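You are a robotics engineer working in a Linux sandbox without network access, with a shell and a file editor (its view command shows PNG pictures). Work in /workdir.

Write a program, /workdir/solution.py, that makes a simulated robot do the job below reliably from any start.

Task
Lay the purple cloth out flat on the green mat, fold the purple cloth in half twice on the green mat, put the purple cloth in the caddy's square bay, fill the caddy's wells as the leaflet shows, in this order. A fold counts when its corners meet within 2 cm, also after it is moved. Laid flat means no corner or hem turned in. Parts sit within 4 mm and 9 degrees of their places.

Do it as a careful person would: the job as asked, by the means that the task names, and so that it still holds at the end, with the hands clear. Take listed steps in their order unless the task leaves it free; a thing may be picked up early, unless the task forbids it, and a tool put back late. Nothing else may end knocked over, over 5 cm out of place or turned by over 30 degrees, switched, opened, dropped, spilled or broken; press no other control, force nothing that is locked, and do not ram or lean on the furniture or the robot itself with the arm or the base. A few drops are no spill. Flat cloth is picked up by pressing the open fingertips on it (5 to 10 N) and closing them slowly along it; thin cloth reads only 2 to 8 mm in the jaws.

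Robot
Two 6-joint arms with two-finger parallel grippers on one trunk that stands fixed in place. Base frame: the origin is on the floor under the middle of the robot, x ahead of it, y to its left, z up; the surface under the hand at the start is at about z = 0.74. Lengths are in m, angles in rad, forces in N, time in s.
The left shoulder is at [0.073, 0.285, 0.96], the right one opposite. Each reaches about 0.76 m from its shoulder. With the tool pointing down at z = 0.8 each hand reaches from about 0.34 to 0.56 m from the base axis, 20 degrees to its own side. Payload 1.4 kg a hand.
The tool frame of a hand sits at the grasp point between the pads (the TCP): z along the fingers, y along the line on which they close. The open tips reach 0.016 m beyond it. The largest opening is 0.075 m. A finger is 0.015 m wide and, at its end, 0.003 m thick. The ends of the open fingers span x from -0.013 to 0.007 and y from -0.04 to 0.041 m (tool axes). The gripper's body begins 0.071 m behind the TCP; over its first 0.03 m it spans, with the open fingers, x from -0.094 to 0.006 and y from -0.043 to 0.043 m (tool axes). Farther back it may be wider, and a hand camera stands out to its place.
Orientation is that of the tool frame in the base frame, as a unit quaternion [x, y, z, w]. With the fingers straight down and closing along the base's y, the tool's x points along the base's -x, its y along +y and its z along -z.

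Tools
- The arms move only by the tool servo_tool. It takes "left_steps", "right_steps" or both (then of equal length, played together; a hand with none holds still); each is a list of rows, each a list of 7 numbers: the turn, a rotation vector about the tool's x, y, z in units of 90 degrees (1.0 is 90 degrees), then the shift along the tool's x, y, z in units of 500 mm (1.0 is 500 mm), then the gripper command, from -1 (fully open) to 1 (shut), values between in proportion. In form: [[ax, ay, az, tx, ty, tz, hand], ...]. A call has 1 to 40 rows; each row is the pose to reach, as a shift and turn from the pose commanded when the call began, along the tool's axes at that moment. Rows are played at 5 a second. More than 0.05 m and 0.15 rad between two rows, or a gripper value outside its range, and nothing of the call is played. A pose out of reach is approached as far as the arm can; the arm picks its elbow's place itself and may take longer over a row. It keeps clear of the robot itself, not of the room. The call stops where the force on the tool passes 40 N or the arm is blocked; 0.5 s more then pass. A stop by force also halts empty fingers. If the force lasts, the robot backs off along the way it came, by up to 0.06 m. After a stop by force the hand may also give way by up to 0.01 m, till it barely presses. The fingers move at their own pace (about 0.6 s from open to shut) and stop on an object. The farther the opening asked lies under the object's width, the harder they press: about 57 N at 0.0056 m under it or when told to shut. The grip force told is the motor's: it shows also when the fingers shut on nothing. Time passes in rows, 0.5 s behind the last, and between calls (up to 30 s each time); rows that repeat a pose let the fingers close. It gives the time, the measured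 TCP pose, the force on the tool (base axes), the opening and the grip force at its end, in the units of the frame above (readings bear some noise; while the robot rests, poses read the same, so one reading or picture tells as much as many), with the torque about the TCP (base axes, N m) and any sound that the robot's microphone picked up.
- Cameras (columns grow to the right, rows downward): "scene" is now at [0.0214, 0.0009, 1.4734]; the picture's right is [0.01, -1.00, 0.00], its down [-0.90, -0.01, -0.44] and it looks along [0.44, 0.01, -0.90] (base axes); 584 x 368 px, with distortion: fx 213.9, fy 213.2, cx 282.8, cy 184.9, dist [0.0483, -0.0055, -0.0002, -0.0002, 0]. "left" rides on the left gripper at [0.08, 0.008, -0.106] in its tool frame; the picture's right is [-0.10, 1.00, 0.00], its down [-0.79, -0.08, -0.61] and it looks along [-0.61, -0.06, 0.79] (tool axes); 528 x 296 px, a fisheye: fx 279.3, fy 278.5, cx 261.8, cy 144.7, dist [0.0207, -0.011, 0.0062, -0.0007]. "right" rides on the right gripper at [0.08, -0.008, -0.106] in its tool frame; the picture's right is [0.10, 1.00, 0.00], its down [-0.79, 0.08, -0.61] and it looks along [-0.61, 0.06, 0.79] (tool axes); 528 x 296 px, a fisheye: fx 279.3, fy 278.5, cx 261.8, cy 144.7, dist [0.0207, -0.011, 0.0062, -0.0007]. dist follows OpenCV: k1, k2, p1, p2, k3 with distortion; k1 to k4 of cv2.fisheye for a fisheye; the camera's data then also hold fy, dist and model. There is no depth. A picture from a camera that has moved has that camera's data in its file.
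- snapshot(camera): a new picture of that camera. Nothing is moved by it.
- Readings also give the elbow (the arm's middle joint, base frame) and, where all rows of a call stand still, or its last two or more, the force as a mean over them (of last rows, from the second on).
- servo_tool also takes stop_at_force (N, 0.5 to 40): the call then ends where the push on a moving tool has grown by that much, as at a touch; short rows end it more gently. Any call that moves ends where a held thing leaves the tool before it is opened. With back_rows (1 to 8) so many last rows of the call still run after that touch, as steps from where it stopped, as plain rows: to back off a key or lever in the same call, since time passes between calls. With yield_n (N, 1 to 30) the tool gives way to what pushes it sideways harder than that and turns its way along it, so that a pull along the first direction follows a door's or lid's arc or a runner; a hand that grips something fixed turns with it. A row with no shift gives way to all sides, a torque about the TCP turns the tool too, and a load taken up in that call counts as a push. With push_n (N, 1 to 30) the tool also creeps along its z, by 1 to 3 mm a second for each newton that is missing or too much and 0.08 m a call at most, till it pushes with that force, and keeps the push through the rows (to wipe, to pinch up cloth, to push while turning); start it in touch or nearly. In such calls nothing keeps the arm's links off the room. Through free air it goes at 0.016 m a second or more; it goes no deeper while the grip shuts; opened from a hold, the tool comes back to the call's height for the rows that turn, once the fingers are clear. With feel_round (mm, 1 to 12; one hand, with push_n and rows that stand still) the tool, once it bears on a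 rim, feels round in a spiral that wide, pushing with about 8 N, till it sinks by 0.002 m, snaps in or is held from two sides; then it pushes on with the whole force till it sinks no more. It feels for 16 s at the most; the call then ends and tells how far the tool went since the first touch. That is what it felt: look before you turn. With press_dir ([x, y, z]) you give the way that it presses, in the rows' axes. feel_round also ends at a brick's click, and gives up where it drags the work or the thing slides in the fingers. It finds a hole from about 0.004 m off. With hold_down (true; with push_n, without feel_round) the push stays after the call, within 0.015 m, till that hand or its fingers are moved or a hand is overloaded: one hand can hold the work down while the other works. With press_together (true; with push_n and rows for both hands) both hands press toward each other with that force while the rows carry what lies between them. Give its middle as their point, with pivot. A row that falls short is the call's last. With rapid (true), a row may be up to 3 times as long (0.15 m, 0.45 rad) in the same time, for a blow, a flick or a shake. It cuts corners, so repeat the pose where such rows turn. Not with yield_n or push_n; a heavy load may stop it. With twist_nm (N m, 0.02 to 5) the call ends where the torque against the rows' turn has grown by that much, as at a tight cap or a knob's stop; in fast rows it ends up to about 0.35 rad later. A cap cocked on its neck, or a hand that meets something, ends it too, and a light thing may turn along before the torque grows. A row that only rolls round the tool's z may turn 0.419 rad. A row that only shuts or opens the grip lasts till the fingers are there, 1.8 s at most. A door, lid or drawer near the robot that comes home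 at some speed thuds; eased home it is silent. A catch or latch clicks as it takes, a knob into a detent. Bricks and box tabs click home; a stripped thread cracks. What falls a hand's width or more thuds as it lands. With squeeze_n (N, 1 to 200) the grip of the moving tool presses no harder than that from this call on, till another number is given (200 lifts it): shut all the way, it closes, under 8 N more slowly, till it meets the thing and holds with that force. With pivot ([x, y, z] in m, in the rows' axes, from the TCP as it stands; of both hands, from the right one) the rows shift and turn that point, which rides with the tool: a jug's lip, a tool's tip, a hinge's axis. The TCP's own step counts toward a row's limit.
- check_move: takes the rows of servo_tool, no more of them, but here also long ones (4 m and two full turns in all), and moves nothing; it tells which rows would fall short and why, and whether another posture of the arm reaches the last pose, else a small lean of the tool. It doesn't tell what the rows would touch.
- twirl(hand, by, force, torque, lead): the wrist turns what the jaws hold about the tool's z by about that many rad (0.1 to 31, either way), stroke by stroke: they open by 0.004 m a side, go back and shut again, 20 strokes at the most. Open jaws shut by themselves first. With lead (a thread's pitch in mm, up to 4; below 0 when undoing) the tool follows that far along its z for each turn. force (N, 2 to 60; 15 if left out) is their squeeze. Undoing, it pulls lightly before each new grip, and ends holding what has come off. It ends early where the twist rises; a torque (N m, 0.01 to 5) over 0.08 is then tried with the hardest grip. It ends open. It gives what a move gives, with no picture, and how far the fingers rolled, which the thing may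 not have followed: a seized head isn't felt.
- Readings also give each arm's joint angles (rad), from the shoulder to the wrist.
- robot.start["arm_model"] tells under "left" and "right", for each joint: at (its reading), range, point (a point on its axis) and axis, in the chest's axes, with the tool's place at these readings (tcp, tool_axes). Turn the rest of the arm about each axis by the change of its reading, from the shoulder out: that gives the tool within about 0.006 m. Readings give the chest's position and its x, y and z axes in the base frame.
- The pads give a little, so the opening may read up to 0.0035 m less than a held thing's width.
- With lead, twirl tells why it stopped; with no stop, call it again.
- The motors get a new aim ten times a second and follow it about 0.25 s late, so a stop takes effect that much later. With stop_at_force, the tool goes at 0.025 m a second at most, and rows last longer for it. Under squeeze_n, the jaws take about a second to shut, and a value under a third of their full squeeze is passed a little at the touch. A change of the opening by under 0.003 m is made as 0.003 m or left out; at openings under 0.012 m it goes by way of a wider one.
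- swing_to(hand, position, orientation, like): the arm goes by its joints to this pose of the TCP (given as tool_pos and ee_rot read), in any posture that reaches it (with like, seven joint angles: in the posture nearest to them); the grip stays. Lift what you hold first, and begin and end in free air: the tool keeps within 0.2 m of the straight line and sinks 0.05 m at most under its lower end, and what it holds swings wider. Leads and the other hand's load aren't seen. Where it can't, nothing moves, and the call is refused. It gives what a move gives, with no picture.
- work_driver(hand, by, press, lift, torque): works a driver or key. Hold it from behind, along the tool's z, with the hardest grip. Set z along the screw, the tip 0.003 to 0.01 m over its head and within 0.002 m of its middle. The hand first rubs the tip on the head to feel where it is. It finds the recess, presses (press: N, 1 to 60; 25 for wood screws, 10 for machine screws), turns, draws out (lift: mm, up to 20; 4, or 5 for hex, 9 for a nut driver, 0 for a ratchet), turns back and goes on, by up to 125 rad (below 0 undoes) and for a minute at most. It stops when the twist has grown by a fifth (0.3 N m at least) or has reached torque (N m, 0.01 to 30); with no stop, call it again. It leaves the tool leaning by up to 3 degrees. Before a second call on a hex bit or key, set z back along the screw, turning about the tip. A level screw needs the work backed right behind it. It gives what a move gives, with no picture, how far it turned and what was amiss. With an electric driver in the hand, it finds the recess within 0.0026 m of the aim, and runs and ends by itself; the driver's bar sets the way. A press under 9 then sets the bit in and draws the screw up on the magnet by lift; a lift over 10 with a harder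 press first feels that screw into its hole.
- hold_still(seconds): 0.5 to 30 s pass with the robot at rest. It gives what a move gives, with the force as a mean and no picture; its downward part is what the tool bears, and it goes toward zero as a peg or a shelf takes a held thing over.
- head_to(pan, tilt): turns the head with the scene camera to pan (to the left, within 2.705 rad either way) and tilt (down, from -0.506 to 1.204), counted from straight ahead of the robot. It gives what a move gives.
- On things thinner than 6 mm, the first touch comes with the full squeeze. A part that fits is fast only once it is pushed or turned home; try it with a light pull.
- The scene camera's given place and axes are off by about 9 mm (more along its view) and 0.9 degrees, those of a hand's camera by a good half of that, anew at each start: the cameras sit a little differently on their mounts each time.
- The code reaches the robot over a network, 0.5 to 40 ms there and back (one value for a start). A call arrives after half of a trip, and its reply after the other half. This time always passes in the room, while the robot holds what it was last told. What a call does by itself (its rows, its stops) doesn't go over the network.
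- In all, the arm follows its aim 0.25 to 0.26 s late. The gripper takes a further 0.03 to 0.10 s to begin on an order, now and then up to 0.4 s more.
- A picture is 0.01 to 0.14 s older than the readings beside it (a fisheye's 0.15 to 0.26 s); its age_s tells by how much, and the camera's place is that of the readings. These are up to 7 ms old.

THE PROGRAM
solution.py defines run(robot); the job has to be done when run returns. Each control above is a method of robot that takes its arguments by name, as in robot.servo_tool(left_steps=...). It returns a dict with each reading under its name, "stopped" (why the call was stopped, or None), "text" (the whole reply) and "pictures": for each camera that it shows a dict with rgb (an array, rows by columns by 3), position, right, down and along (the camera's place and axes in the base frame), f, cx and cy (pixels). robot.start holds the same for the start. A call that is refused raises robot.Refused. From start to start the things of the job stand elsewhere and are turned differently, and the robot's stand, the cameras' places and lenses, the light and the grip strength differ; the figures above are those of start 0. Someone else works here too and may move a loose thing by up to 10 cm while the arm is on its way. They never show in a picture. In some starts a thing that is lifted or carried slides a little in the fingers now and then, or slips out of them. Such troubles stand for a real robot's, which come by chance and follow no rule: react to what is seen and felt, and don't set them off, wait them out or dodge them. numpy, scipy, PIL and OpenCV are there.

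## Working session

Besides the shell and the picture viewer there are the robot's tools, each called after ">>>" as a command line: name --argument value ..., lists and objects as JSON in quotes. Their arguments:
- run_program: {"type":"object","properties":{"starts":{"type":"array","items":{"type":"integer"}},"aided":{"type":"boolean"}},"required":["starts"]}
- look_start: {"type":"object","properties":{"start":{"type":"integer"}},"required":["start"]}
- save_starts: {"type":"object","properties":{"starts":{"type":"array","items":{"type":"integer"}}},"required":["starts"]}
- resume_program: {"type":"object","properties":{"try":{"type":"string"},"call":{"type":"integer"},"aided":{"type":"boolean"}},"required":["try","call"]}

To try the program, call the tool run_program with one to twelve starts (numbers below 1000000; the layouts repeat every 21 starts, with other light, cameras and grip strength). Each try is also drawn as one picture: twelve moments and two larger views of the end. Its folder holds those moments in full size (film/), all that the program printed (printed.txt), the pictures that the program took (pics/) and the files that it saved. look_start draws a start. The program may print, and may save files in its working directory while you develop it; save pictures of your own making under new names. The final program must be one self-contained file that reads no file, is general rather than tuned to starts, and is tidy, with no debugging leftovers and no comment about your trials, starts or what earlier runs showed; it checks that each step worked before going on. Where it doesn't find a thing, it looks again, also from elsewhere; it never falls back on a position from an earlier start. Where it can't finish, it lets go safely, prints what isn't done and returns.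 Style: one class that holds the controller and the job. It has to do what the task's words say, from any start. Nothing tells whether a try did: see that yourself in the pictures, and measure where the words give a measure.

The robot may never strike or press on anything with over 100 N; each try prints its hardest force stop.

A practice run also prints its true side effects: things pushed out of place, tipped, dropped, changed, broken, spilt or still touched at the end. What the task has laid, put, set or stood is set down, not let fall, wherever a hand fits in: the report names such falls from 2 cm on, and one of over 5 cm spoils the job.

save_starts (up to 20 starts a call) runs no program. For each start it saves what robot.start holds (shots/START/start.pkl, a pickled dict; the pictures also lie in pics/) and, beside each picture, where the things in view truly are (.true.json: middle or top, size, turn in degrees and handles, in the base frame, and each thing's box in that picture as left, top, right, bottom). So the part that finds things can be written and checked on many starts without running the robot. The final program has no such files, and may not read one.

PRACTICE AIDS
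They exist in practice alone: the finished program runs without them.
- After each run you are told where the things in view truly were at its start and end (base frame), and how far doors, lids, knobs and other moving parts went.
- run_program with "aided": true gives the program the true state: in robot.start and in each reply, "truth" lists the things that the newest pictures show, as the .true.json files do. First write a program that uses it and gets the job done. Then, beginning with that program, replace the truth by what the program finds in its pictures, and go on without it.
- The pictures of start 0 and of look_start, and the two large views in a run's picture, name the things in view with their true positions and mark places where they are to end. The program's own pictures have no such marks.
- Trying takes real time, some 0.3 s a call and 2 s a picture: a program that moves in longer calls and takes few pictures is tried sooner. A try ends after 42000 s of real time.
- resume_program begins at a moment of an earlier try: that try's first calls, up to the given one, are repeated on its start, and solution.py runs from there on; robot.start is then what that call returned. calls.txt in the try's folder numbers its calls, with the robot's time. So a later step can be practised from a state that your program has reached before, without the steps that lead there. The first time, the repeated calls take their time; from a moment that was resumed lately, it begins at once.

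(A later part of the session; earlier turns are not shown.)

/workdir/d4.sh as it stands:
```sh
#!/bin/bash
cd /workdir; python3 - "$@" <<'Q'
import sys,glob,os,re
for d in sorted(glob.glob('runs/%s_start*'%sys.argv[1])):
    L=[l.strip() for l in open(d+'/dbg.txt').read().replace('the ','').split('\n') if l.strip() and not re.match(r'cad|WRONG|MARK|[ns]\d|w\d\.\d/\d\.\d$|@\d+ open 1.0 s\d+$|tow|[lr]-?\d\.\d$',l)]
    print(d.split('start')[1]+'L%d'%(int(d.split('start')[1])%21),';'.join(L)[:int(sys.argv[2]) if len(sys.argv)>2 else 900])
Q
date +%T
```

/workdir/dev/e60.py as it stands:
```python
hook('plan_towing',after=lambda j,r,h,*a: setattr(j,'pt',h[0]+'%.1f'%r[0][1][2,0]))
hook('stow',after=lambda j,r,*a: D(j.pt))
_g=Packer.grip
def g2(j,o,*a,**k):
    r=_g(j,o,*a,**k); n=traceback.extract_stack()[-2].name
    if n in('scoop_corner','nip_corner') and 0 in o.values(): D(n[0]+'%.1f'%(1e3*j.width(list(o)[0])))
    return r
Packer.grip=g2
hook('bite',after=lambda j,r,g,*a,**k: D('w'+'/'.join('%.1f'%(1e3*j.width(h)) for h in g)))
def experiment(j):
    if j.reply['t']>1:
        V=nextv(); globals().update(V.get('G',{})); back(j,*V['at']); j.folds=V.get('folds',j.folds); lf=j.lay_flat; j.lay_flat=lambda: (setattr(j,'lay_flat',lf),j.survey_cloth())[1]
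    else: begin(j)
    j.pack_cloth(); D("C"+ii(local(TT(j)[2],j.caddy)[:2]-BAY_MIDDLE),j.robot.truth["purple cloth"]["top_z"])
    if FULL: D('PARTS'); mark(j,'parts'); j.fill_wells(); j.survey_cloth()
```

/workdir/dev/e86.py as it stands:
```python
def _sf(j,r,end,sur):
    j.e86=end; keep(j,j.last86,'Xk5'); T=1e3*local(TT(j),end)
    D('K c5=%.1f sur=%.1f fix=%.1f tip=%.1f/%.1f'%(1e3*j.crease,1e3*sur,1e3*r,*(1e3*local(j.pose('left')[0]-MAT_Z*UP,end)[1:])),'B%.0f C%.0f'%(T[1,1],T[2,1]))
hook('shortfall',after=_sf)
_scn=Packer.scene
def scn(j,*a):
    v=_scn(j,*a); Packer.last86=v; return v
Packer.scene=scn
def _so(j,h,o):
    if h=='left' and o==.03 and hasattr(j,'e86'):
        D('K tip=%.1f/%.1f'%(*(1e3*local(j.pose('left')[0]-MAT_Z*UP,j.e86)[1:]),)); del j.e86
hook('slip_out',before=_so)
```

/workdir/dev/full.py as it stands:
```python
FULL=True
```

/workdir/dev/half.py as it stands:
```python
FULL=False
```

```bash
cd /workdir && ./mk.sh dev/cl.py dev/pa.py dev/ca.py dev/half.py dev/e60.py dev/e86.py && cat dev/ca.py && cat dev/t107.py && cat dev/par.txt
```

```text
NO ATTR last86 2221
NO ATTR pt 2206
def TT(j): return mine(j,j.robot.truth['purple cloth']['own_corners'])
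def gaps(j,tag=''):
    P=np.round(local(TT(j),j.mat)*1e3).astype(int)[:,:2]; f=lambda v:'%d/%d'%tuple(v)
    D(tag+('A%s B%s'%(f(P[0]-P[3]),f(P[1]-P[2])) if j.folds==1 else 'A%s B%s D%s M%d'%(f(P[0]-P[2]),f(P[1]-P[2]),f(P[3]-P[2]),round(cdist(P,P).max()))))
def _sc(j,s):
    keep(j,s.view,'Xc%d'%j.folds); n=j.robot.n; pickle.dump(state(j),open(f'state_{n}.pkl','wb')); z=cloth_box(s,j.mat[2])[1]; c=j.robot.truth['purple cloth']; T=TT(j)
    if c['lies_open']>.6: D('@%d'%n,'open',c['lies_open'],'s%.0f'%(1e3*np.linalg.norm(T-np.roll(T,1,0),axis=1).min())+('' if j.lies_flat(s) else ' NOTFLAT'))
    elif j.folds: gaps(j,'@%d '%n+('' if j.looks_folded(s) else 'ODD%s%.2f '%(ii(z),s.area/z.prod())))
hook('survey_cloth',after=_sc)

def begin(j):
    j.park(); j.find_mat(); true_mat(j); TC(j)
    for h in SIDE: j.calibrate(h); j.park(h)
    j.survey_table(); j.sheet=j.best_place([.15,.15],j.sheet_strains)
def bayshot(j):
    h='right'; j.rise(h); j.swing({h:j.viewpoint(h,place([.02,.061,.76],j.caddy),.3)},{h:FULL_OPENING}); keep(j,j.look(h),'XBay')
    D('C'+ii(local(TT(j)[2],j.caddy)[:2]-BAY_MIDDLE),'top',j.robot.truth['purple cloth']['top_z'])
def _t0(j,*a): j.snapshot('left'); j.T0=TT(j)
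def _t1(j,r,h,raised,end,shift):
    T=TT(j); a=local(j.T0,end); b=local(T,r); D('tow%.0f'%(1e3*np.linalg.norm(shift))+ii(local(at_height(r,0),end)[:2])+'%.0fdeg'%np.degrees(r[2]-end[2]))
hook('tow_strip',before=_t0,after=_t1)
from lay import *
import re,pickle,os
from scipy.optimize import minimize
np.set_printoptions(precision=1,suppress=True,linewidth=200)
# run: (span const incl. share, slope, shift, pleatR, pleatL, aside)
PAR={208:(3.2,0,12,18,10.5,1),210:(0,0,9,19,10.5,1),211:(3,1.3,10.5,18,10.5,1)}
exec(open('par.txt').read())
C=pickle.load(open('t107.pkl','rb')) if os.path.exists('t107.pkl') else {}
for r in PAR:
  for d in sorted(glob.glob('/workdir/runs/%s_*'%r)):
    if d in C: continue
    t=open(d+'/dbg.txt').read(); s=int(d.split('start')[1])%21
    m=re.findall(r'^@\d+ A(\S+)/(\S+) B(\S+)/(\S+) D(\S+)/(\S+) M(\d+)',t,re.M)
    if len(m)<2: continue
    try: tm=matof(s)
    except Exception: tm=matof(s+21)
    E=[e for e in load(d) if e.get('tag','').startswith('bite_strip')][-3:]; c=[x for x in E[0]['truth'] if x['name']=='purple cloth'][0]; T=place(local(c['own_corners'],tm),E[0]['mat']); f=heading(T[2]-T[3])-np.pi/2
    l=outer_corner(vw(E[0]),at_height(T[1],STRIP_Z),f,1); rr=outer_corner(vw(E[1]),at_height(T[3],STRIP_Z),f,-1)
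    C[d]=[r,s,1e3*np.linalg.norm(l-rr),*map(float,m[0][:6]),*map(float,m[-1][:6])]
pickle.dump(C,open('t107.pkl','wb'))
R=np.array([v for v in C.values() if v[0] in PAR]); sur=np.clip(R[:,2]-300,0,14); P=np.array([PAR[int(r)] for r in R[:,0]])
def M(P):
    P=np.concatenate([P,0*P[...,:1,:]],-2); return np.linalg.norm(P[...,:,None,:]-P[...,None,:,:],axis=-1).max((-1,-2))
def both(p):
    dl=(p[0]-p[1]*sur)-(P[:,0]-P[:,1]*sur); ds=p[2]-P[:,2]; ax=p[3]-P[:,3]; bx=p[4]-P[:,4]; a=p[5]-P[:,5]
    X=np.stack([ax+a,dl-ds,bx,ds,a,dl],1).reshape(-1,3,2); return M(R[:,3:9].reshape(-1,3,2)+X),M(R[:,9:15].reshape(-1,3,2)+X)
def f(p,soft=2): return (1/(1+np.exp((20-np.maximum(*both(p)))/soft))).mean()
now=PAR[max(PAR)]
for p in now,minimize(f,now).x:
    builtins.print(np.array(p),'%.2f %.2f'%(f(p),f(p,.05)),len(R),'mat',np.sort(both(p)[0])[-8:],'bay',np.sort(both(p)[1])[-8:])
PAR[212]=(3,.8,10.5,18.5,9,1)
PAR[213]=(2.3,.8,10.5,20,7.5,-1)
PAR[214]=(2.3,.8,10.5,20,7.5,-1)
```

>>> run_program --starts '[483,484,485,486,487,488,489,490,491,492,494,495]' --aided true

```text
start 483: the program ran to its end; ended at 287 s after 182 calls; force stops 1, the hardest at 40 N; side effects: none; picture: runs/217_start483/film.png
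truly, at the start (base frame, m): purple cloth middle [0.394, -0.103, 0.749], its own corners [[0.497, -0.137, 0.762], [0.211, -0.103, 0.766], [0.267, -0.099, 0.748], [0.549, -0.03, 0.743]], 43% lying open; green mat top [0.376, 0.191, 0.741], turned -77.0 degrees; caddy's square bay top [0.517, -0.268, 0.745], turned -77.0 degrees; wax tin middle [0.316, -0.39, 0.76], turned 96.0 degrees; chrome paste tin middle [0.383, -0.455, 0.76], turned -109.0 degrees; alloy polish bottle middle [0.378, -0.337, 0.782], turned -143.0 degrees; touch-up paint bottle middle [0.245, -0.412, 0.77], turned -130.0 degrees; visor spray bottle middle [0.303, -0.475, 0.785], turned 6.0 degrees; saddle soap bottle middle [0.279, -0.329, 0.78], turned 141.0 degrees; spoke brush middle [0.241, -0.201, 0.777], turned -31.0 degrees; caddy middle [0.531, -0.327, 0.755], turned -77.0 degrees
truly, at the end (base frame, m):

start 484: the program ran to its end; ended at 271 s after 171 calls; force stops 0; side effects: none; picture: runs/217_start484/film.png
truly, at the start (base frame, m): purple cloth middle [0.424, -0.207, 0.749], its own corners [[0.522, -0.254, 0.762], [0.242, -0.185, 0.766], [0.299, -0.187, 0.748], [0.587, -0.154, 0.743]], 43% lying open; green mat top [0.443, 0.087, 0.741], turned -84.0 degrees; caddy's square bay top [0.526, -0.386, 0.745], turned -84.0 degrees; wax tin middle [0.265, -0.42, 0.76], turned 27.0 degrees; chrome paste tin middle [0.364, -0.424, 0.76], turned 151.0 degrees; alloy polish bottle middle [0.278, -0.541, 0.782], turned 158.0 degrees; touch-up paint bottle middle [0.348, -0.5, 0.77], turned -160.0 degrees; visor spray bottle middle [0.312, -0.651, 0.785], turned 33.0 degrees; saddle soap bottle middle [0.374, -0.335, 0.78], turned 28.0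 degrees; spoke brush middle [0.405, -0.608, 0.777], turned 71.0 degrees; caddy middle [0.532, -0.446, 0.755], turned -84.0 degrees
truly, at the end (base frame, m):

start 485: the program ran to its end; ended at 288 s after 187 calls; force stops 1, the hardest at 46 N; side effects: none; picture: runs/217_start485/film.png
truly, at the start (base frame, m): purple cloth middle [0.501, 0.01, 0.749], its own corners [[0.594, -0.045, 0.762], [0.322, 0.05, 0.766], [0.378, 0.042, 0.748], [0.668, 0.048, 0.743]], 43% lying open; green mat top [0.548, 0.301, 0.741], turned -89.0 degrees; caddy's square bay top [0.585, -0.177, 0.745], turned -89.0 degrees; wax tin middle [0.412, -0.128, 0.76], turned -57.0 degrees; chrome paste tin middle [0.372, -0.392, 0.76], turned -126.0 degrees; alloy polish bottle middle [0.427, -0.319, 0.782], turned -61.0 degrees; touch-up paint bottle middle [0.361, -0.295, 0.77], turned 110.0 degrees; visor spray bottle middle [0.364, -0.221, 0.785], turned -42.0 degrees; saddle soap bottle middle [0.31, -0.083, 0.78], turned 64.0 degrees; spoke brush middle [0.422, -0.212, 0.777], turned 42.0 degrees; caddy middle [0.586, -0.238, 0.755], turned -89.0 degrees
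truly, at the end (base frame, m):

start 486: the program ran to its end; ended at 292 s after 181 calls; force stops 0; side effects: none; picture: runs/217_start486/film.png
truly, at the start (base frame, m): purple cloth middle [0.547, 0.027, 0.749], its own corners [[0.631, -0.041, 0.762], [0.375, 0.091, 0.766], [0.43, 0.075, 0.748], [0.718, 0.041, 0.743]], 43% lying open; green mat top [0.633, 0.309, 0.741], turned -97.0 degrees; caddy's square bay top [0.605, -0.17, 0.745], turned -97.0 degrees; wax tin middle [0.457, -0.186, 0.76], turned -97.0 degrees; chrome paste tin middle [0.376, -0.358, 0.76], turned -109.0 degrees; alloy polish bottle middle [0.419, -0.284, 0.782], turned -168.0 degrees; touch-up paint bottle middle [0.451, -0.083, 0.77], turned -45.0 degrees; visor spray bottle middle [0.367, -0.117, 0.785], turned 2.0 degrees; saddle soap bottle middle [0.354, -0.186, 0.78], turned 33.0 degrees; spoke brush middle [0.329, -0.271, 0.777], turned 82.0 degrees
truly, at the end (base frame, m):

start 487: the program ran to its end; ended at 294 s after 184 calls; force stops 0; side effects: none; picture: runs/217_start487/film.png
truly, at the start (base frame, m): purple cloth middle [0.485, 0.067, 0.749], its own corners [[0.561, -0.01, 0.762], [0.322, 0.151, 0.766], [0.375, 0.129, 0.748], [0.656, 0.061, 0.743]], 43% lying open; green mat top [0.604, 0.336, 0.741], turned -104.0 degrees; caddy's square bay top [0.519, -0.136, 0.745], turned -104.0 degrees; wax tin middle [0.35, -0.135, 0.76], turned 37.0 degrees; chrome paste tin middle [0.296, -0.302, 0.76], turned -45.0 degrees; alloy polish bottle middle [0.336, -0.237, 0.782], turned -118.0 degrees; touch-up paint bottle middle [0.283, -0.121, 0.77], turned 80.0 degrees; visor spray bottle middle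 [0.225, -0.309, 0.785], turned 80.0 degrees; saddle soap bottle middle [0.289, -0.025, 0.78], turned -131.0 degrees; spoke brush middle [0.202, -0.25, 0.777], turned 137.0 degrees; caddy middle [0.504, -0.195, 0.755], turned -104.0 degrees; polishing kit leaflet middle [0.752, -0.222, 0.873], turned -105.0 degrees
truly, at the end (base frame, m):

start 488: the program ran to its end; ended at 283 s after 174 calls; force stops 0; side effects: none; picture: runs/217_start488/film.png
truly, at the start (base frame, m): purple cloth middle [0.496, 0.03, 0.749], its own corners [[0.598, -0.005, 0.762], [0.313, 0.033, 0.766], [0.369, 0.037, 0.748], [0.652, 0.101, 0.743]], 43% lying open; green mat top [0.483, 0.324, 0.741], turned -77.0 degrees; caddy's square bay top [0.617, -0.136, 0.745], turned -77.0 degrees; wax tin middle [0.435, -0.325, 0.76], turned 78.0 degrees; chrome paste tin middle [0.519, -0.397, 0.76], turned 119.0 degrees; alloy polish bottle middle [0.332, -0.085, 0.782], turned -128.0 degrees; touch-up paint bottle middle [0.457, -0.171, 0.77], turned 120.0 degrees; visor spray bottle middle [0.402, -0.161, 0.785], turned -155.0 degrees; saddle soap bottle middle [0.453, -0.089, 0.78], turned -150.0 degrees; spoke brush middle [0.43, -0.229, 0.777], turned -91.0 degrees
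truly, at the end (base frame, m):

start 489: the program ran to its end; ended at 282 s after 177 calls; force stops 0; side effects: none; picture: runs/217_start489/film.png
truly, at the start (base frame, m): purple cloth middle [0.402, -0.211, 0.749], its own corners [[0.491, -0.272, 0.762], [0.225, -0.161, 0.766], [0.281, -0.172, 0.748], [0.571, -0.183, 0.743]], 43% lying open; green mat top [0.465, 0.076, 0.741], turned -92.0 degrees; caddy's square bay top [0.475, -0.403, 0.745], turned -92.0 degrees; wax tin middle [0.285, -0.437, 0.76], turned 117.0 degrees; chrome paste tin middle [0.298, -0.593, 0.76], turned 167.0 degrees; alloy polish bottle middle [0.216, -0.639, 0.782], turned -40.0 degrees; touch-up paint bottle middle [0.237, -0.309, 0.77], turned 69.0 degrees; visor spray bottle middle [0.25, -0.529, 0.785], turned 114.0 degrees; saddle soap bottle middle [0.312, -0.524, 0.78], turned -96.0 degrees; spoke brush middle [0.217, -0.38, 0.777], turned -76.0 degrees; caddy middle [0.473, -0.464, 0.755], turned -92.0 degrees; polishing kit leaflet middle [0.704, -0.385, 0.873], turned -90.0 degrees
truly, at the end (base frame, m):

start 490: the program ran to its end; ended at 327 s after 200 calls; force stops 0; side effects: none; picture: runs/217_start490/film.png
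truly, at the start (base frame, m): purple cloth middle [0.459, 0.081, 0.749], its own corners [[0.562, 0.047, 0.762], [0.276, 0.081, 0.766], [0.332, 0.086, 0.748], [0.614, 0.154, 0.743]], 43% lying open; green mat top [0.442, 0.375, 0.741], turned -77.0 degrees; caddy's square bay top [0.582, -0.084, 0.745], turned -77.0 degrees; wax tin middle [0.43, -0.119, 0.76], turned -78.0 degrees; chrome paste tin middle [0.496, -0.331, 0.76], turned -81.0 degrees; alloy polish bottle middle [0.392, -0.057, 0.782], turned 8.0 degrees; touch-up paint bottle middle [0.318, -0.111, 0.77], turned 51.0 degrees; visor spray bottle middle [0.422, -0.281, 0.785], turned -30.0 degrees; saddle soap bottle middle [0.37, -0.153, 0.78], turned 107.0 degrees; spoke brush middle [0.39, -0.361, 0.777], turned -106.0 degrees; caddy middle [0.596, -0.143, 0.755], turned -77.0 degrees
truly, at the end (base frame, m):

start 491: the program ran to its end; ended at 308 s after 177 calls; force stops 0; side effects: none; picture: runs/217_start491/film.png
truly, at the start (base frame, m): purple cloth middle [0.429, 0.107, 0.749], its own corners [[0.517, 0.046, 0.762], [0.253, 0.159, 0.766], [0.308, 0.148, 0.748], [0.598, 0.133, 0.743]], 43% lying open; green mat top [0.495, 0.394, 0.741], turned -93.0 degrees; caddy's square bay top [0.5, -0.085, 0.745], turned -93.0 degrees; wax tin middle [0.306, -0.125, 0.76], turned 164.0 degrees; chrome paste tin middle [0.352, -0.001, 0.76], turned 111.0 degrees; alloy polish bottle middle [0.244, -0.031, 0.782], turned 36.0 degrees; touch-up paint bottle middle [0.243, -0.194, 0.77], turned -21.0 degrees; visor spray bottle middle [0.348, -0.193, 0.785], turned 21.0 degrees; saddle soap bottle middle [0.261, -0.256, 0.78], turned -136.0 degrees; spoke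 brush middle [0.338, -0.313, 0.777], turned -81.0 degrees; caddy middle [0.496, -0.146, 0.755], turned -93.0 degrees
truly, at the end (base frame, m):

start 492: the program ran to its end; ended at 313 s after 196 calls; force stops 0; side effects: none; picture: runs/217_start492/film.png
truly, at the start (base frame, m): purple cloth middle [0.444, 0.077, 0.749], its own corners [[0.552, 0.077, 0.762], [0.27, 0.02, 0.766], [0.322, 0.042, 0.748], [0.568, 0.195, 0.743]], 43% lying open; green mat top [0.335, 0.351, 0.741], turned -58.0 degrees; caddy's square bay top [0.612, -0.041, 0.745], turned -58.0 degrees; wax tin middle [0.456, -0.142, 0.76], turned 160.0 degrees; chrome paste tin middle [0.543, -0.28, 0.76], turned -63.0 degrees; alloy polish bottle middle [0.486, -0.214, 0.782], turned 154.0 degrees; touch-up paint bottle middle [0.546, -0.206, 0.77], turned -146.0 degrees; visor spray bottle middle [0.487, -0.337, 0.785], turned -43.0 degrees; saddle soap bottle middle [0.374, -0.101, 0.78], turned -163.0 degrees; spoke brush middle [0.415, -0.217, 0.777], turned 168.0 degrees
truly, at the end (base frame, m):

start 494: the program ran to its end; ended at 285 s after 176 calls; force stops 0; side effects: none; picture: runs/217_start494/film.png
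truly, at the start (base frame, m): purple cloth middle [0.531, -0.209, 0.749], its own corners [[0.628, -0.255, 0.762], [0.349, -0.187, 0.766], [0.405, -0.189, 0.748], [0.693, -0.155, 0.743]], 43% lying open; green mat top [0.549, 0.085, 0.741], turned -83.0 degrees; caddy's square bay top [0.633, -0.387, 0.745], turned -83.0 degrees; wax tin middle [0.412, -0.489, 0.76], turned 68.0 degrees; chrome paste tin middle [0.462, -0.358, 0.76], turned -9.0 degrees; alloy polish bottle middle [0.499, -0.573, 0.782], turned 27.0 degrees; touch-up paint bottle middle [0.444, -0.639, 0.77], turned 32.0 degrees; visor spray bottle middle [0.435, -0.583, 0.785], turned -165.0 degrees; saddle soap bottle middle [0.396, -0.343, 0.78], turned -105.0 degrees; spoke brush middle [0.495, -0.501, 0.777], turned 171.0 degrees
truly, at the end (base frame, m):

start 495: the program ran to its end; ended at 325 s after 195 calls; force stops 0; side effects: none; picture: runs/217_start495/film.png
truly, at the start (base frame, m): purple cloth middle [0.425, -0.22, 0.749], its own corners [[0.515, -0.279, 0.762], [0.247, -0.174, 0.766], [0.303, -0.184, 0.748], [0.593, -0.188, 0.743]], 43% lying open; green mat top [0.481, 0.069, 0.741], turned -91.0 degrees; caddy's square bay top [0.502, -0.41, 0.745], turned -91.0 degrees; wax tin middle [0.354, -0.432, 0.76], turned -89.0 degrees; chrome paste tin middle [0.328, -0.62, 0.76], turned 100.0 degrees; alloy polish bottle middle [0.352, -0.337, 0.782], turned -26.0 degrees; touch-up paint bottle middle [0.353, -0.501, 0.77], turned -58.0 degrees; visor spray bottle middle [0.259, -0.597, 0.785], turned 107.0 degrees; saddle soap bottle middle [0.26, -0.447, 0.78], turned 88.0 degrees; spoke brush middle [0.245, -0.385, 0.777], turned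 -16.0 degrees; caddy middle [0.501, -0.471, 0.755], turned -91.0 degrees
truly, at the end (base frame, m):
```

```bash
cd /workdir && ./d4.sh 217 | sed 's/ tip=[^ ]* / /; s/K tip=[^;]*;//'
```

```text
483L0 !88 2l force on tool passe;@110 A1/14 B-6/5;w7.4;K c5=151.7 sur=2.9 fix=-0.2 B1 C-4;@151 A-4/6 B-5/5 D-7/-4 M10;w8.0;@177 A-5/15 B-1/9 D-4/0 M16;C(-76 60) 0.78
484L1 @108 A-2/14 B-3/8;w5.3;K c5=155.2 sur=5.7 fix=2.2 B1 C-7;@139 A5/6 B-4/8 D4/1 M11;w8.0;@166 A2/16 B-3/12 D5/9 M16;C(-68 61) 0.78
485L2 !55  r:meet other ar;!95 1r force on tool passe;@113 A2/12 B-1/9;w7.7;K c5=153.4 sur=7.4 fix=1.0 B-1 C-10;@157 A6/6 B-1/10 D-1/0 M10;w7.8;@182 A-5/6 B-3/12 D-10/2 M12;C(-80 54) 0.778
486L3 @108 A5/11 B1/9;w6.4;K c5=151.8 sur=5.9 fix=-0.1 B1 C-9;@149 A10/7 B0/11 D11/5 M13;w8.9;@176 A-1/-1 B0/10 D2/-1 M11;C(-88 51) 0.778
487L4 @113 A0/14 B-2/8;w4.6;K c5=152.6 sur=4.8 fix=0.4 B2 C-6;@155 A-2/0 B-3/9 D2/-1 M11;w8.8;@179 A-6/-2 B-1/6 D1/0 M9;C(-82 59) 0.777
488L5 @107 A-12/17 B-3/10;w6.6;K c5=155.6 sur=9.5 fix=2.5 B0 C-12;@145 A-1/4 B-2/13 D10/11 M15;w8.3;@169 A-4/-2 B0/10 D5/-1 M13;C(-88 55) 0.783
489L6 @82 open 0.99 s283;@113 A3/12 B-2/9;w6.5;K c5=150.9 sur=5.6 fix=-0.8 B3 C-7;@146 A18/12 B-2/10 D16/9 M22;w8.3;@172 A4/19 B-3/10 D12/11 M19;C(-78 63) 0.782
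490L7 w3.2;@99 open 0.93 s265 NOTFLAT;@130 A6/10 B-7/3;w6.5;K c5=154.3 sur=0.7 fix=1.6 B-1 C-4;@171 A4/7 B-4/3 D0/-4 M12;w8.6;@195 A-3/5 B-7/-2 D-8/-10 M16;C(-75 68) 0.777
491L8 @108 A-1/11 B0/6;w6.9;K c5=147.0 sur=1.3 fix=-3.5 B3 C-3;@147 A9/-1 B0/6 D6/-1 M11;w8.5;@172 A-1/-3 B0/6 D-2/-4 M10;C(-89 52) 0.779
492L9 !14  l:meet robot's;w4.4;@93 open 0.91 s254 NOTFLAT;@123 A4/17 B6/12;w6.8;K c5=152.8 sur=7.4 fix=0.6 B2 C-9;@166 A11/12 B6/12 D3/8 M16;w7.2;@191 A-7/-2 B3/7 D-7/-4 M15;C(-73 79) 0.778
494L11 @106 A-3/15 B-3/13;w8.0;K c5=163.5 sur=9.8 fix=8.0 B-2 C-9;@147 A-1/7 B-1/7 D-2/-4 M11;w8.3;@171 A-7/3 B-1/5 D-7/-11 M17;C(-67 72) 0.782
495L12 @78 open 0.86 s217 NOTFLAT;@131 A0/12 B-3/6;w4.6;K c5=158.8 sur=2.8 fix=4.7 B-8 C-4;@165 A6/9 B-5/-4 D1/-6 M17;w8.6;@190 A6/10 B-4/-5 D2/-9 M19;C(-61 69) 0.781
12:15:18
```

```bash
cd /workdir && ./mk.sh dev/cl.py dev/pa.py dev/ca.py dev/full.py dev/e60.py dev/e86.py; cat d3.sh
```

```text
NO ATTR last86 2221
NO ATTR pt 2206
#!/bin/bash
cd /workdir; python3 - "$@" <<'P'
import sys,glob,os,re
for d in sorted(glob.glob('runs/*_start*'),key=os.path.getmtime)[-int(sys.argv[1]):]:
    t=open(d+'/dbg.txt').read().replace('the ','').replace(' bottle',''); a,_,b=t.partition('PARTS')
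    a=';'.join(l.strip() for l in a.split('\n') if l.strip() and not re.match('cad|WRONG|MARK',l))
    dips=len(re.findall(r'^n\d+\(',b,re.M))
    b=';'.join(l.strip() for l in b.split('\n') if l.strip() and not re.match(r'cad|WRONG|#|l\d|n\d|-?\d|OK|CADDY',l))
    print(d[5:].replace('_start','s'),a[:620],'|| dips',dips,b[:330].replace('MARK end ','@'))
P
```

>>> run_program --starts '[493,496,497,498,499,500,501,502,503,504,513,515]' --aided true

```text
start 493: the program ran to its end; ended at 650 s after 393 calls; force stops 0; side effects: none; picture: runs/218_start493/film.png
truly, at the start (base frame, m): purple cloth middle [0.482, 0.069, 0.749], its own corners [[0.571, 0.008, 0.762], [0.306, 0.12, 0.766], [0.362, 0.109, 0.748], [0.652, 0.096, 0.743]], 43% lying open; green mat top [0.548, 0.356, 0.741], turned -93.0 degrees; caddy's square bay top [0.554, -0.123, 0.745], turned -93.0 degrees; wax tin middle [0.314, -0.125, 0.76], turned -27.0 degrees; chrome paste tin middle [0.35, -0.248, 0.76], turned -39.0 degrees; alloy polish bottle middle [0.312, -0.05, 0.782], turned 32.0 degrees; touch-up paint bottle middle [0.354, -0.328, 0.77], turned 153.0 degrees; visor spray bottle middle [0.404, -0.327, 0.785], turned -62.0 degrees; saddle soap bottle middle [0.417, -0.05, 0.78], turned 150.0 degrees; spoke brush middle [0.394, -0.154, 0.777], turned 117.0 degrees; caddy middle [0.551, -0.184, 0.755], turned -93.0 degrees; polishing kit leaflet middle [0.779, -0.16, 0.873], turned -96.0 degrees
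truly, at the end (base frame, m):

start 496: the program ran to its end; ended at 633 s after 407 calls; force stops 0; side effects: none; picture: runs/218_start496/film.png
truly, at the start (base frame, m): purple cloth middle [0.466, -0.228, 0.749], its own corners [[0.565, -0.271, 0.762], [0.284, -0.21, 0.766], [0.341, -0.211, 0.748], [0.628, -0.17, 0.744]], 42% lying open; green mat top [0.499, 0.062, 0.741], turned -82.0 degrees; caddy's square bay top [0.593, -0.408, 0.745], turned -82.0 degrees; wax tin middle [0.367, -0.499, 0.76], turned 136.0 degrees; chrome paste tin middle [0.439, -0.627, 0.76], turned 69.0 degrees; alloy polish bottle middle [0.345, -0.366, 0.782], turned -81.0 degrees; touch-up paint bottle middle [0.451, -0.516, 0.77], turned -21.0 degrees; visor spray bottle middle [0.41, -0.563, 0.785], turned -87.0 degrees; saddle soap bottle middle [0.43, -0.404, 0.78], turned 171.0 degrees; spoke brush middle [0.334, -0.569, 0.777], turned 102.0 degrees
truly, at the end (base frame, m):

start 497: the program ran to its end; ended at 584 s after 368 calls; force stops 0; side effects: none; picture: runs/218_start497/film.png
truly, at the start (base frame, m): purple cloth middle [0.511, 0.047, 0.749], its own corners [[0.604, -0.008, 0.762], [0.332, 0.086, 0.766], [0.388, 0.079, 0.748], [0.678, 0.085, 0.743]], 43% lying open; green mat top [0.557, 0.338, 0.741], turned -89.0 degrees; caddy's square bay top [0.596, -0.14, 0.745], turned -89.0 degrees; wax tin middle [0.418, -0.08, 0.76], turned -17.0 degrees; chrome paste tin middle [0.442, -0.241, 0.76], turned 85.0 degrees; alloy polish bottle middle [0.447, -0.323, 0.782], turned -72.0 degrees; touch-up paint bottle middle [0.341, -0.212, 0.77], turned 87.0 degrees; visor spray bottle middle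 [0.353, -0.359, 0.785], turned 80.0 degrees; saddle soap bottle middle [0.401, -0.165, 0.78], turned -20.0 degrees; spoke brush middle [0.331, -0.023, 0.777], turned 53.0 degrees; caddy middle [0.597, -0.201, 0.755], turned -89.0 degrees
truly, at the end (base frame, m):

start 498: the program ran to its end; ended at 618 s after 381 calls; force stops 1, the hardest at 40 N; side effects: none; picture: runs/218_start498/film.png
truly, at the start (base frame, m): purple cloth middle [0.52, 0.054, 0.749], its own corners [[0.604, -0.013, 0.762], [0.348, 0.118, 0.766], [0.402, 0.103, 0.748], [0.69, 0.069, 0.743]], 43% lying open; green mat top [0.606, 0.336, 0.741], turned -97.0 degrees; caddy's square bay top [0.577, -0.143, 0.745], turned -97.0 degrees; wax tin middle [0.334, -0.17, 0.76], turned -175.0 degrees; chrome paste tin middle [0.393, -0.343, 0.76], turned -31.0 degrees; alloy polish bottle middle [0.401, -0.262, 0.782], turned 119.0 degrees; touch-up paint bottle middle [0.326, -0.303, 0.77], turned -99.0 degrees; visor spray bottle middle [0.313, -0.243, 0.785], turned 140.0 degrees; saddle soap bottle middle [0.358, -0.074, 0.78], turned 42.0 degrees; spoke brush middle [0.417, -0.145, 0.777], turned -44.0 degrees; caddy middle [0.57, -0.203, 0.755], turned -97.0 degrees
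truly, at the end (base frame, m):

start 499: the program ran to its end; ended at 599 s after 384 calls; force stops 0; side effects: none; picture: runs/218_start499/film.png
truly, at the start (base frame, m): purple cloth middle [0.491, -0.181, 0.749], its own corners [[0.589, -0.226, 0.762], [0.309, -0.16, 0.766], [0.366, -0.162, 0.748], [0.654, -0.126, 0.743]], 43% lying open; green mat top [0.507, 0.113, 0.741], turned -83.0 degrees; caddy's square bay top [0.595, -0.359, 0.745], turned -83.0 degrees; wax tin middle [0.443, -0.525, 0.76], turned 32.0 degrees; chrome paste tin middle [0.366, -0.461, 0.76], turned -83.0 degrees; alloy polish bottle middle [0.317, -0.226, 0.782], turned -176.0 degrees; touch-up paint bottle middle [0.447, -0.423, 0.77], turned -144.0 degrees; visor spray bottle middle [0.449, -0.604, 0.785], turned -143.0 degrees; saddle soap bottle middle [0.365, -0.397, 0.78], turned 143.0 degrees; spoke brush middle [0.441, -0.335, 0.777], turned 30.0 degrees; caddy middle [0.602, -0.419, 0.755], turned -83.0 degrees
truly, at the end (base frame, m):

start 500: the program ran to its end; ended at 584 s after 367 calls; force stops 0; side effects: none; picture: runs/218_start500/film.png
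truly, at the start (base frame, m): purple cloth middle [0.489, 0.094, 0.749], its own corners [[0.573, 0.027, 0.762], [0.317, 0.157, 0.766], [0.371, 0.142, 0.748], [0.659, 0.109, 0.743]], 43% lying open; green mat top [0.574, 0.376, 0.741], turned -97.0 degrees; caddy's square bay top [0.547, -0.103, 0.745], turned -97.0 degrees; wax tin middle [0.394, -0.046, 0.76], turned 115.0 degrees; chrome paste tin middle [0.305, -0.214, 0.76], turned 105.0 degrees; alloy polish bottle middle [0.362, -0.145, 0.782], turned 16.0 degrees; touch-up paint bottle middle [0.297, -0.124, 0.77], turned 53.0 degrees; visor spray bottle middle [0.376, -0.301, 0.785], turned -156.0 degrees; saddle soap bottle middle [0.306, -0.041, 0.78], turned -69.0 degrees; spoke brush middle [0.387, -0.239, 0.777], turned -69.0 degrees; caddy middle [0.54, -0.163, 0.755], turned -97.0 degrees
truly, at the end (base frame, m):

start 501: the program ran to its end; ended at 655 s after 429 calls; force stops 1, the hardest at 40 N; side effects: none; picture: runs/218_start501/film.png
truly, at the start (base frame, m): purple cloth middle [0.41, -0.176, 0.749], its own corners [[0.506, -0.225, 0.762], [0.229, -0.147, 0.766], [0.286, -0.151, 0.748], [0.575, -0.128, 0.743]], 43% lying open; green mat top [0.439, 0.117, 0.741], turned -85.0 degrees; caddy's square bay top [0.506, -0.357, 0.745], turned -85.0 degrees; wax tin middle [0.338, -0.324, 0.76], turned -78.0 degrees; chrome paste tin middle [0.366, -0.425, 0.76], turned -81.0 degrees; alloy polish bottle middle [0.303, -0.437, 0.782], turned -162.0 degrees; touch-up paint bottle middle [0.307, -0.499, 0.77], turned 20.0 degrees; visor spray bottle middle [0.368, -0.494, 0.785], turned -38.0 degrees; saddle soap bottle middle [0.232, -0.352,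 0.78], turned 24.0 degrees; spoke brush middle [0.323, -0.565, 0.777], turned 166.0 degrees; caddy middle [0.511, -0.418, 0.755], turned -85.0 degrees
truly, at the end (base frame, m):

start 502: the program ran to its end; ended at 886 s after 583 calls; force stops 0; side effects: none; picture: runs/218_start502/film.png
truly, at the start (base frame, m): purple cloth middle [0.477, 0.059, 0.749], its own corners [[0.584, 0.065, 0.762], [0.306, -0.009, 0.766], [0.357, 0.016, 0.748], [0.594, 0.184, 0.743]], 43% lying open; green mat top [0.352, 0.326, 0.741], turned -55.0 degrees; caddy's square bay top [0.651, -0.049, 0.745], turned -55.0 degrees; wax tin middle [0.549, -0.165, 0.76], turned -64.0 degrees; chrome paste tin middle [0.569, -0.356, 0.76], turned 127.0 degrees; alloy polish bottle middle [0.506, -0.255, 0.782], turned -2.0 degrees; touch-up paint bottle middle [0.423, -0.13, 0.77], turned 67.0 degrees; visor spray bottle middle [0.578, -0.227, 0.785], turned 84.0 degrees; saddle soap bottle middle [0.474, -0.201, 0.78], turned 53.0 degrees; spoke brush middle [0.474, -0.079, 0.777], turned 132.0 degrees
truly, at the end (base frame, m):

start 503: the program ran to its end; ended at 620 s after 404 calls; force stops 0; side effects: none; picture: runs/218_start503/film.png
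truly, at the start (base frame, m): purple cloth middle [0.516, -0.191, 0.749], its own corners [[0.617, -0.229, 0.762], [0.333, -0.183, 0.766], [0.389, -0.181, 0.748], [0.674, -0.124, 0.743]], 43% lying open; green mat top [0.511, 0.104, 0.741], turned -79.0 degrees; caddy's square bay top [0.631, -0.36, 0.745], turned -79.0 degrees; wax tin middle [0.493, -0.434, 0.76], turned -71.0 degrees; chrome paste tin middle [0.487, -0.528, 0.76], turned -114.0 degrees; alloy polish bottle middle [0.471, -0.35, 0.782], turned 72.0 degrees; touch-up paint bottle middle [0.429, -0.458, 0.77], turned 133.0 degrees; visor spray bottle middle [0.402, -0.535, 0.785], turned 51.0 degrees; saddle soap bottle middle [0.359, -0.311, 0.78], turned 93.0 degrees; spoke brush middle [0.479, -0.604, 0.777], turned 114.0 degrees
truly, at the end (base frame, m):

start 504: the program ran to its end; ended at 581 s after 366 calls; force stops 0; side effects: none; picture: runs/218_start504/film.png
truly, at the start (base frame, m): purple cloth middle [0.394, -0.103, 0.749], its own corners [[0.497, -0.137, 0.762], [0.211, -0.103, 0.766], [0.267, -0.099, 0.748], [0.549, -0.03, 0.743]], 43% lying open; green mat top [0.376, 0.191, 0.741], turned -77.0 degrees; caddy's square bay top [0.517, -0.268, 0.745], turned -77.0 degrees; wax tin middle [0.316, -0.39, 0.76], turned 96.0 degrees; chrome paste tin middle [0.383, -0.455, 0.76], turned -109.0 degrees; alloy polish bottle middle [0.378, -0.337, 0.782], turned -143.0 degrees; touch-up paint bottle middle [0.245, -0.412, 0.77], turned -130.0 degrees; visor spray bottle middle [0.303, -0.475, 0.785], turned 6.0 degrees; saddle soap bottle middle [0.279, -0.329, 0.78], turned 141.0 degrees; spoke brush middle [0.241, -0.201, 0.777], turned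 -31.0 degrees; caddy middle [0.531, -0.327, 0.755], turned -77.0 degrees
truly, at the end (base frame, m):

start 513: the program ran to its end; ended at 823 s after 526 calls; force stops 0; side effects: none; picture: runs/218_start513/film.png
truly, at the start (base frame, m): purple cloth middle [0.444, 0.077, 0.749], its own corners [[0.552, 0.077, 0.762], [0.27, 0.02, 0.766], [0.322, 0.042, 0.748], [0.568, 0.195, 0.743]], 43% lying open; green mat top [0.335, 0.351, 0.741], turned -58.0 degrees; caddy's square bay top [0.612, -0.041, 0.745], turned -58.0 degrees; wax tin middle [0.456, -0.142, 0.76], turned 160.0 degrees; chrome paste tin middle [0.543, -0.28, 0.76], turned -63.0 degrees; alloy polish bottle middle [0.486, -0.214, 0.782], turned 154.0 degrees; touch-up paint bottle middle [0.546, -0.206, 0.77], turned -146.0 degrees; visor spray bottle middle [0.487, -0.337, 0.785], turned -43.0 degrees; saddle soap bottle middle [0.374, -0.101, 0.78], turned -163.0 degrees; spoke brush middle [0.415, -0.217, 0.777], turned 168.0 degrees
truly, at the end (base frame, m):

start 515: the program ran to its end; ended at 713 s after 474 calls; force stops 0; side effects: none; picture: runs/218_start515/film.png
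truly, at the start (base frame, m): purple cloth middle [0.531, -0.209, 0.749], its own corners [[0.628, -0.255, 0.762], [0.349, -0.187, 0.766], [0.405, -0.189, 0.748], [0.693, -0.155, 0.743]], 43% lying open; green mat top [0.549, 0.085, 0.741], turned -83.0 degrees; caddy's square bay top [0.633, -0.387, 0.745], turned -83.0 degrees; wax tin middle [0.412, -0.489, 0.76], turned 68.0 degrees; chrome paste tin middle [0.462, -0.358, 0.76], turned -9.0 degrees; alloy polish bottle middle [0.499, -0.573, 0.782], turned 27.0 degrees; touch-up paint bottle middle [0.444, -0.639, 0.77], turned 32.0 degrees; visor spray bottle middle [0.435, -0.583, 0.785], turned -165.0 degrees; saddle soap bottle middle [0.396, -0.343, 0.78], turned -105.0 degrees; spoke brush middle [0.495, -0.501, 0.777], turned 171.0 degrees
truly, at the end (base frame, m):
```

```bash
cd /workdir && ./d4.sh 218 1500 | sed 's/ tip=[^ ]* / /; s/K tip=[^;]*;//'
```

```text
493L10 @106 A7/12 B-3/8;w5.6;K c5=152.4 sur=4.0 fix=0.3 B2 C-7;@148 A6/4 B-5/8 D4/2 M12;w8.4;@171 A-7/-2 B-3/8 D-8/-7 M16;C(-78 57) 0.778;PARTS;#wax t;l0.2 h23;#wax t;OK;#chrom;l0.2 h24;#chrom;OK;#alloy NOTFOUND;#alloy;l0.4 h23;#alloy;OK;#touch;l0.2 h24;#touch;OK;#spoke;l0.2 h24;#spoke;OK;#visor;l0.2 h25;#visor;OK;#saddl;l0.4 h38;#saddl;OK;@388 A-7/-3 B-3/7 D-8/-8 M16
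496L13 @78 open 0.99 s287;@108 A-1/12 B-5/7;w7.0;K c5=154.5 sur=4.6 fix=1.7 B1 C-6;@141 A4/13 B-4/7 D-1/4 M14;w8.3;@165 A-2/13 B-3/7 D0/3 M13;C(-71 64) 0.78;PARTS;#wax t;l0.4 h23;#wax t;OK;#chrom;l0.6 h24;#chrom;OK;#alloy;l0.8 h43;#alloy;OK;#touch;l0.5 h25;#touch;OK;#spoke;l0.6 h35;#spoke;OK;#visor;l0.8 h46;#visor;OK;#slide (-30 -5);l0.4 h34;#wax t;OK;CADDY (-18 0) -3deg;#saddl;l0.9 h70;#saddl;OK;@402 A-1/13 B-3/8 D1/3 M13
497L14 @108 A-4/18 B-3/12;w4.7;K c5=157.6 sur=10.4 fix=3.9 B-2 C-11;@149 A4/11 B-2/9 D9/10 M13;w8.3;@175 A-2/10 B-2/7 D5/5 M10;C(-82 60) 0.78;PARTS;#wax t;l0.2 h24;#wax t;OK;#chrom;l0.4 h23;#chrom;OK;#alloy;l0.6 h24;#alloy;OK;#touch;l0.2 h23;#touch;OK;#spoke;l0.3 h24;#spoke;OK;#visor;l0.5 h44;#visor;OK;#saddl;l0.6 h39;#saddl;OK;@363 A-2/10 B-2/7 D5/5 M10
498L15 !93 1r force on tool passe;@111 A12/15 B-5/6;w8.1;K c5=151.7 sur=6.2 fix=-0.2 B2 C-7;@150 A0/2 B-6/8 D0/2 M10;w8.8;@173 A-6/1 B-3/8 D-2/4 M9;C(-84 51) 0.779;PARTS;#wax t;l0.2 h24;#wax t;OK;#chrom;l0.2 h24;#chrom;OK;#alloy;l0.4 h24;#alloy;OK;#touch;l0.2 h25;#touch;OK;#spoke;l0.2 h25;#spoke;OK;#visor;l0.2 h25;#visor;OK;#saddl;l0.4 h36;#saddl;OK;@376 A-6/1 B-3/8 D-2/4 M9
499L16 @110 A-3/14 B-2/10;w6.8;K c5=156.7 sur=8.4 fix=3.3 B-1 C-9;@153 A4/10 B4/10 D3/9 M11;w8.8;@178 A-2/11 B1/9 D5/9 M11;C(-73 60) 0.779;PARTS;#wax t;l0.4 h25;#wax t;OK;#chrom;l0.6 h23;#chrom;OK;#alloy;l0.8 h41;#alloy;OK;#touch;l0.5 h25;#touch;OK;#spoke;l0.6 h25;#spoke;OK;#visor;l0.8 h45;#visor;OK;#saddl NOTFOUND;#saddl;l1.0 h68;#saddl;OK;@379 A-2/12 B1/9 D5/9 M12
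500L17 @78 open 0.99 s290;@112 A-1/15 B-7/8;w4.6;K c5=158.6 sur=7.1 fix=4.6 B-1 C-9;@152 A-2/8 B-8/6 D5/4 M13;w9.4;@175 A-8/3 B-5/11 D-2/0 M12;C(-83 56) 0.779;PARTS;#wax t;l0.2 h24;#wax t;OK;#chrom;l0.2 h23;#chrom;OK;#alloy;l0.3 h23;#alloy;OK;#touch;l0.2 h24;#touch;OK;#spoke;l0.2 h24;#spoke;OK;#visor;l0.2 h24;#visor;OK;#saddl;l0.3 h40;#saddl;OK;@362 A-8/3 B-5/11 D-2/0 M12
501L18 @78 open 0.99 s285;@108 A0/6 B-7/1;w7.0;K c5=148.1 sur=0.0 fix=-2.7 B1 C-1;@141 A6/14 B-7/1 D-3/-1 M18;w8.5;@164 A-3/15 B-8/1 D-5/1 M15;C(-72 63) 0.778;PARTS;#wax t;l0.2 h23;#wax t;OK;#chrom;l0.2 h24;#chrom;OK;#alloy;l0.4 h41;#alloy;OK;#touch;l0.2 h23;#touch;OK;#spoke;l0.2 h24;#spoke;OK;#visor;l0.4 h24;!330 1r force on tool passe;visor spray bottle did not go into its well;CADDY (-1 0) -1deg;#visor;l0.4 h23;#visor;OK;#saddl;l0.5 h37;#saddl;OK;@424 A-3/16 B-8/2 D-4/1 M16
502L19 w6.1;@96 open 0.89 s261 NOTFLAT;@130 A6/16 B-1/9;w6.4;K c5=154.7 sur=7.0 fix=1.9 B-1 C-9;@170 A11/8 B0/8 D0/5 M14;w8.7;@194 A-2/4 B-2/8 D-4/1 M8;C(-58 78) 0.779;PARTS;#wax t NOTFOUND;#wax t;l0.8 h26;#wax t;OK;#visor;aside;l0.4 h42;MOVED visor (-212 212) 0;#spoke;aside;l0.2 h34;MOVED spoke (-166 145) 0;#slide (-54 -39);l0.8 h35;#wax t;OK;MOVED saddl (-10 -14) 0;CADDY (-57 -0) -5deg;#chrom;l0.7 h26;#chrom;OK;#slide (-29 -18);l0.5 h35;#wax t;OK;CADDY (-28 1) -5deg;#alloy;l0.8 h42;#alloy;OK;#touch;l0.4 h23;#touch;OK;#spoke;l0.6 h36;#spoke;OK;#visor;l0.8 h46;#visor;OK;#slide (-24 -12);l0.4 h30;#wax t;OK;CADDY (-24 -3) -2deg;#saddl;l0.8 h67;#saddl;OK;#slide (73 50);l0.6 h33;#wax t;OK;@578 A-1/6 B-1/8 D-4/3 M8
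503L20 @107 A0/14 B-6/9;w6.4;K c5=152.7 sur=7.3 fix=0.5 B-1 C-9;@142 A6/7 B1/11 D7/6 M11;w8.1;@167 A-6/7 B-3/11 D-1/4 M11;C(-77 59) 0.781;PARTS;#wax t;l0.5 h24;#wax t;OK;#chrom;l0.7 h25;#chrom;OK;#alloy;l0.9 h46;#alloy;OK;#touch;l0.6 h25;#touch;OK;#spoke;l0.8 h36;#spoke;OK;#visor;l0.9 h49;#visor;OK;#slide (-43 -8);l0.5 h33;#wax t;OK;CADDY (-32 2) -5deg;#saddl;l0.9 h68;#saddl;OK;@399 A-6/6 B-2/11 D-2/4 M11
504L0 @77 open 0.99 s285;@108 A1/11 B-4/5;w6.8;K c5=153.5 sur=2.2 fix=1.0 B0 C-4;@148 A5/9 B-2/4 D1/-2 M12;w8.6;@172 A5/15 B-1/6 D6/2 M16;C(-63 73) 0.78;PARTS;#wax t;l0.2 h24;#wax t;OK;#chrom;l0.2 h22;#chrom;OK;#alloy;l0.4 h24;#alloy;OK;#touch;l0.2 h24;#touch;OK;#spoke;l0.2 h24;#spoke;OK;#visor;l0.4 h44;#visor;OK;#saddl;l0.6 h39;#saddl;OK;@361 A5/15 B-1/6 D6/2 M16
513L9 w4.7;@95 open 0.92 s270 NOTFLAT;@124 A-9/11 B3/6;w7.0;K c5=158.3 sur=2.3 fix=4.4 B2 C-5;@164 A-1/6 B1/8 D7/-2 M12;w7.7;@187 A1/10 B3/5 D7/1 M11;C(-62 83) 0.781;PARTS;#wax t;l0.6 h25;#wax t;OK;#chrom NOTFOUND;#chrom;l0.8 h27;#chrom;OK;#touch;aside;l0.2 h25;MOVED touch (-212 219) 0;#slide (-40 -25);l0.6 h34;#wax t;OK;CADDY (-34 -6) -8deg;#alloy NOTFOUND;#alloy;l0.9 h74;#alloy;OK;#touch;l0.4 h24;#touch;OK;#spoke;l0.6 h34;#spoke;OK;#visor;l0.8 h46;#visor;OK;#slide (-28 -12);l0.4 h35;#wax t;OK;CADDY (-21 2) -2deg;#saddl;l0.9 h68;#saddl;OK;#slide (29 18);l0.4 h34;#wax t;OK;@521 A2/10 B4/6 D8/0 M12
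515L11 @111 A-4/13 B-2/10;w6.4;K c5=156.0 sur=5.7 fix=2.8 B0 C-8;@154 A7/18 B-2/9 D8/9 M19;w8.3;@180 A-4/14 B-2/4 D-4/0 M15;C(-85 60) 0.782;PARTS;#wax t;l0.5 h23;#wax t;OK;#chrom;l0.8 h25;#chrom;OK;#slide (-24 -3);l0.5 h31;#wax t;OK;CADDY (-14 0) -3deg;#alloy;l1.0 h72;#alloy;OK;#touch;l0.6 h24;#touch;OK;#spoke;l0.7 h34;#spoke;OK;#visor;l0.9 h48;#visor;OK;#slide (-41 -3);l0.5 h31;#wax t;OK;CADDY (-40 -3) -5deg;#saddl;l0.9 h68;#saddl;OK;#slide (33 4);l0.4 h37;#wax t;OK;@469 A-4/14 B-2/4 D-4/0 M15
12:35:24
```

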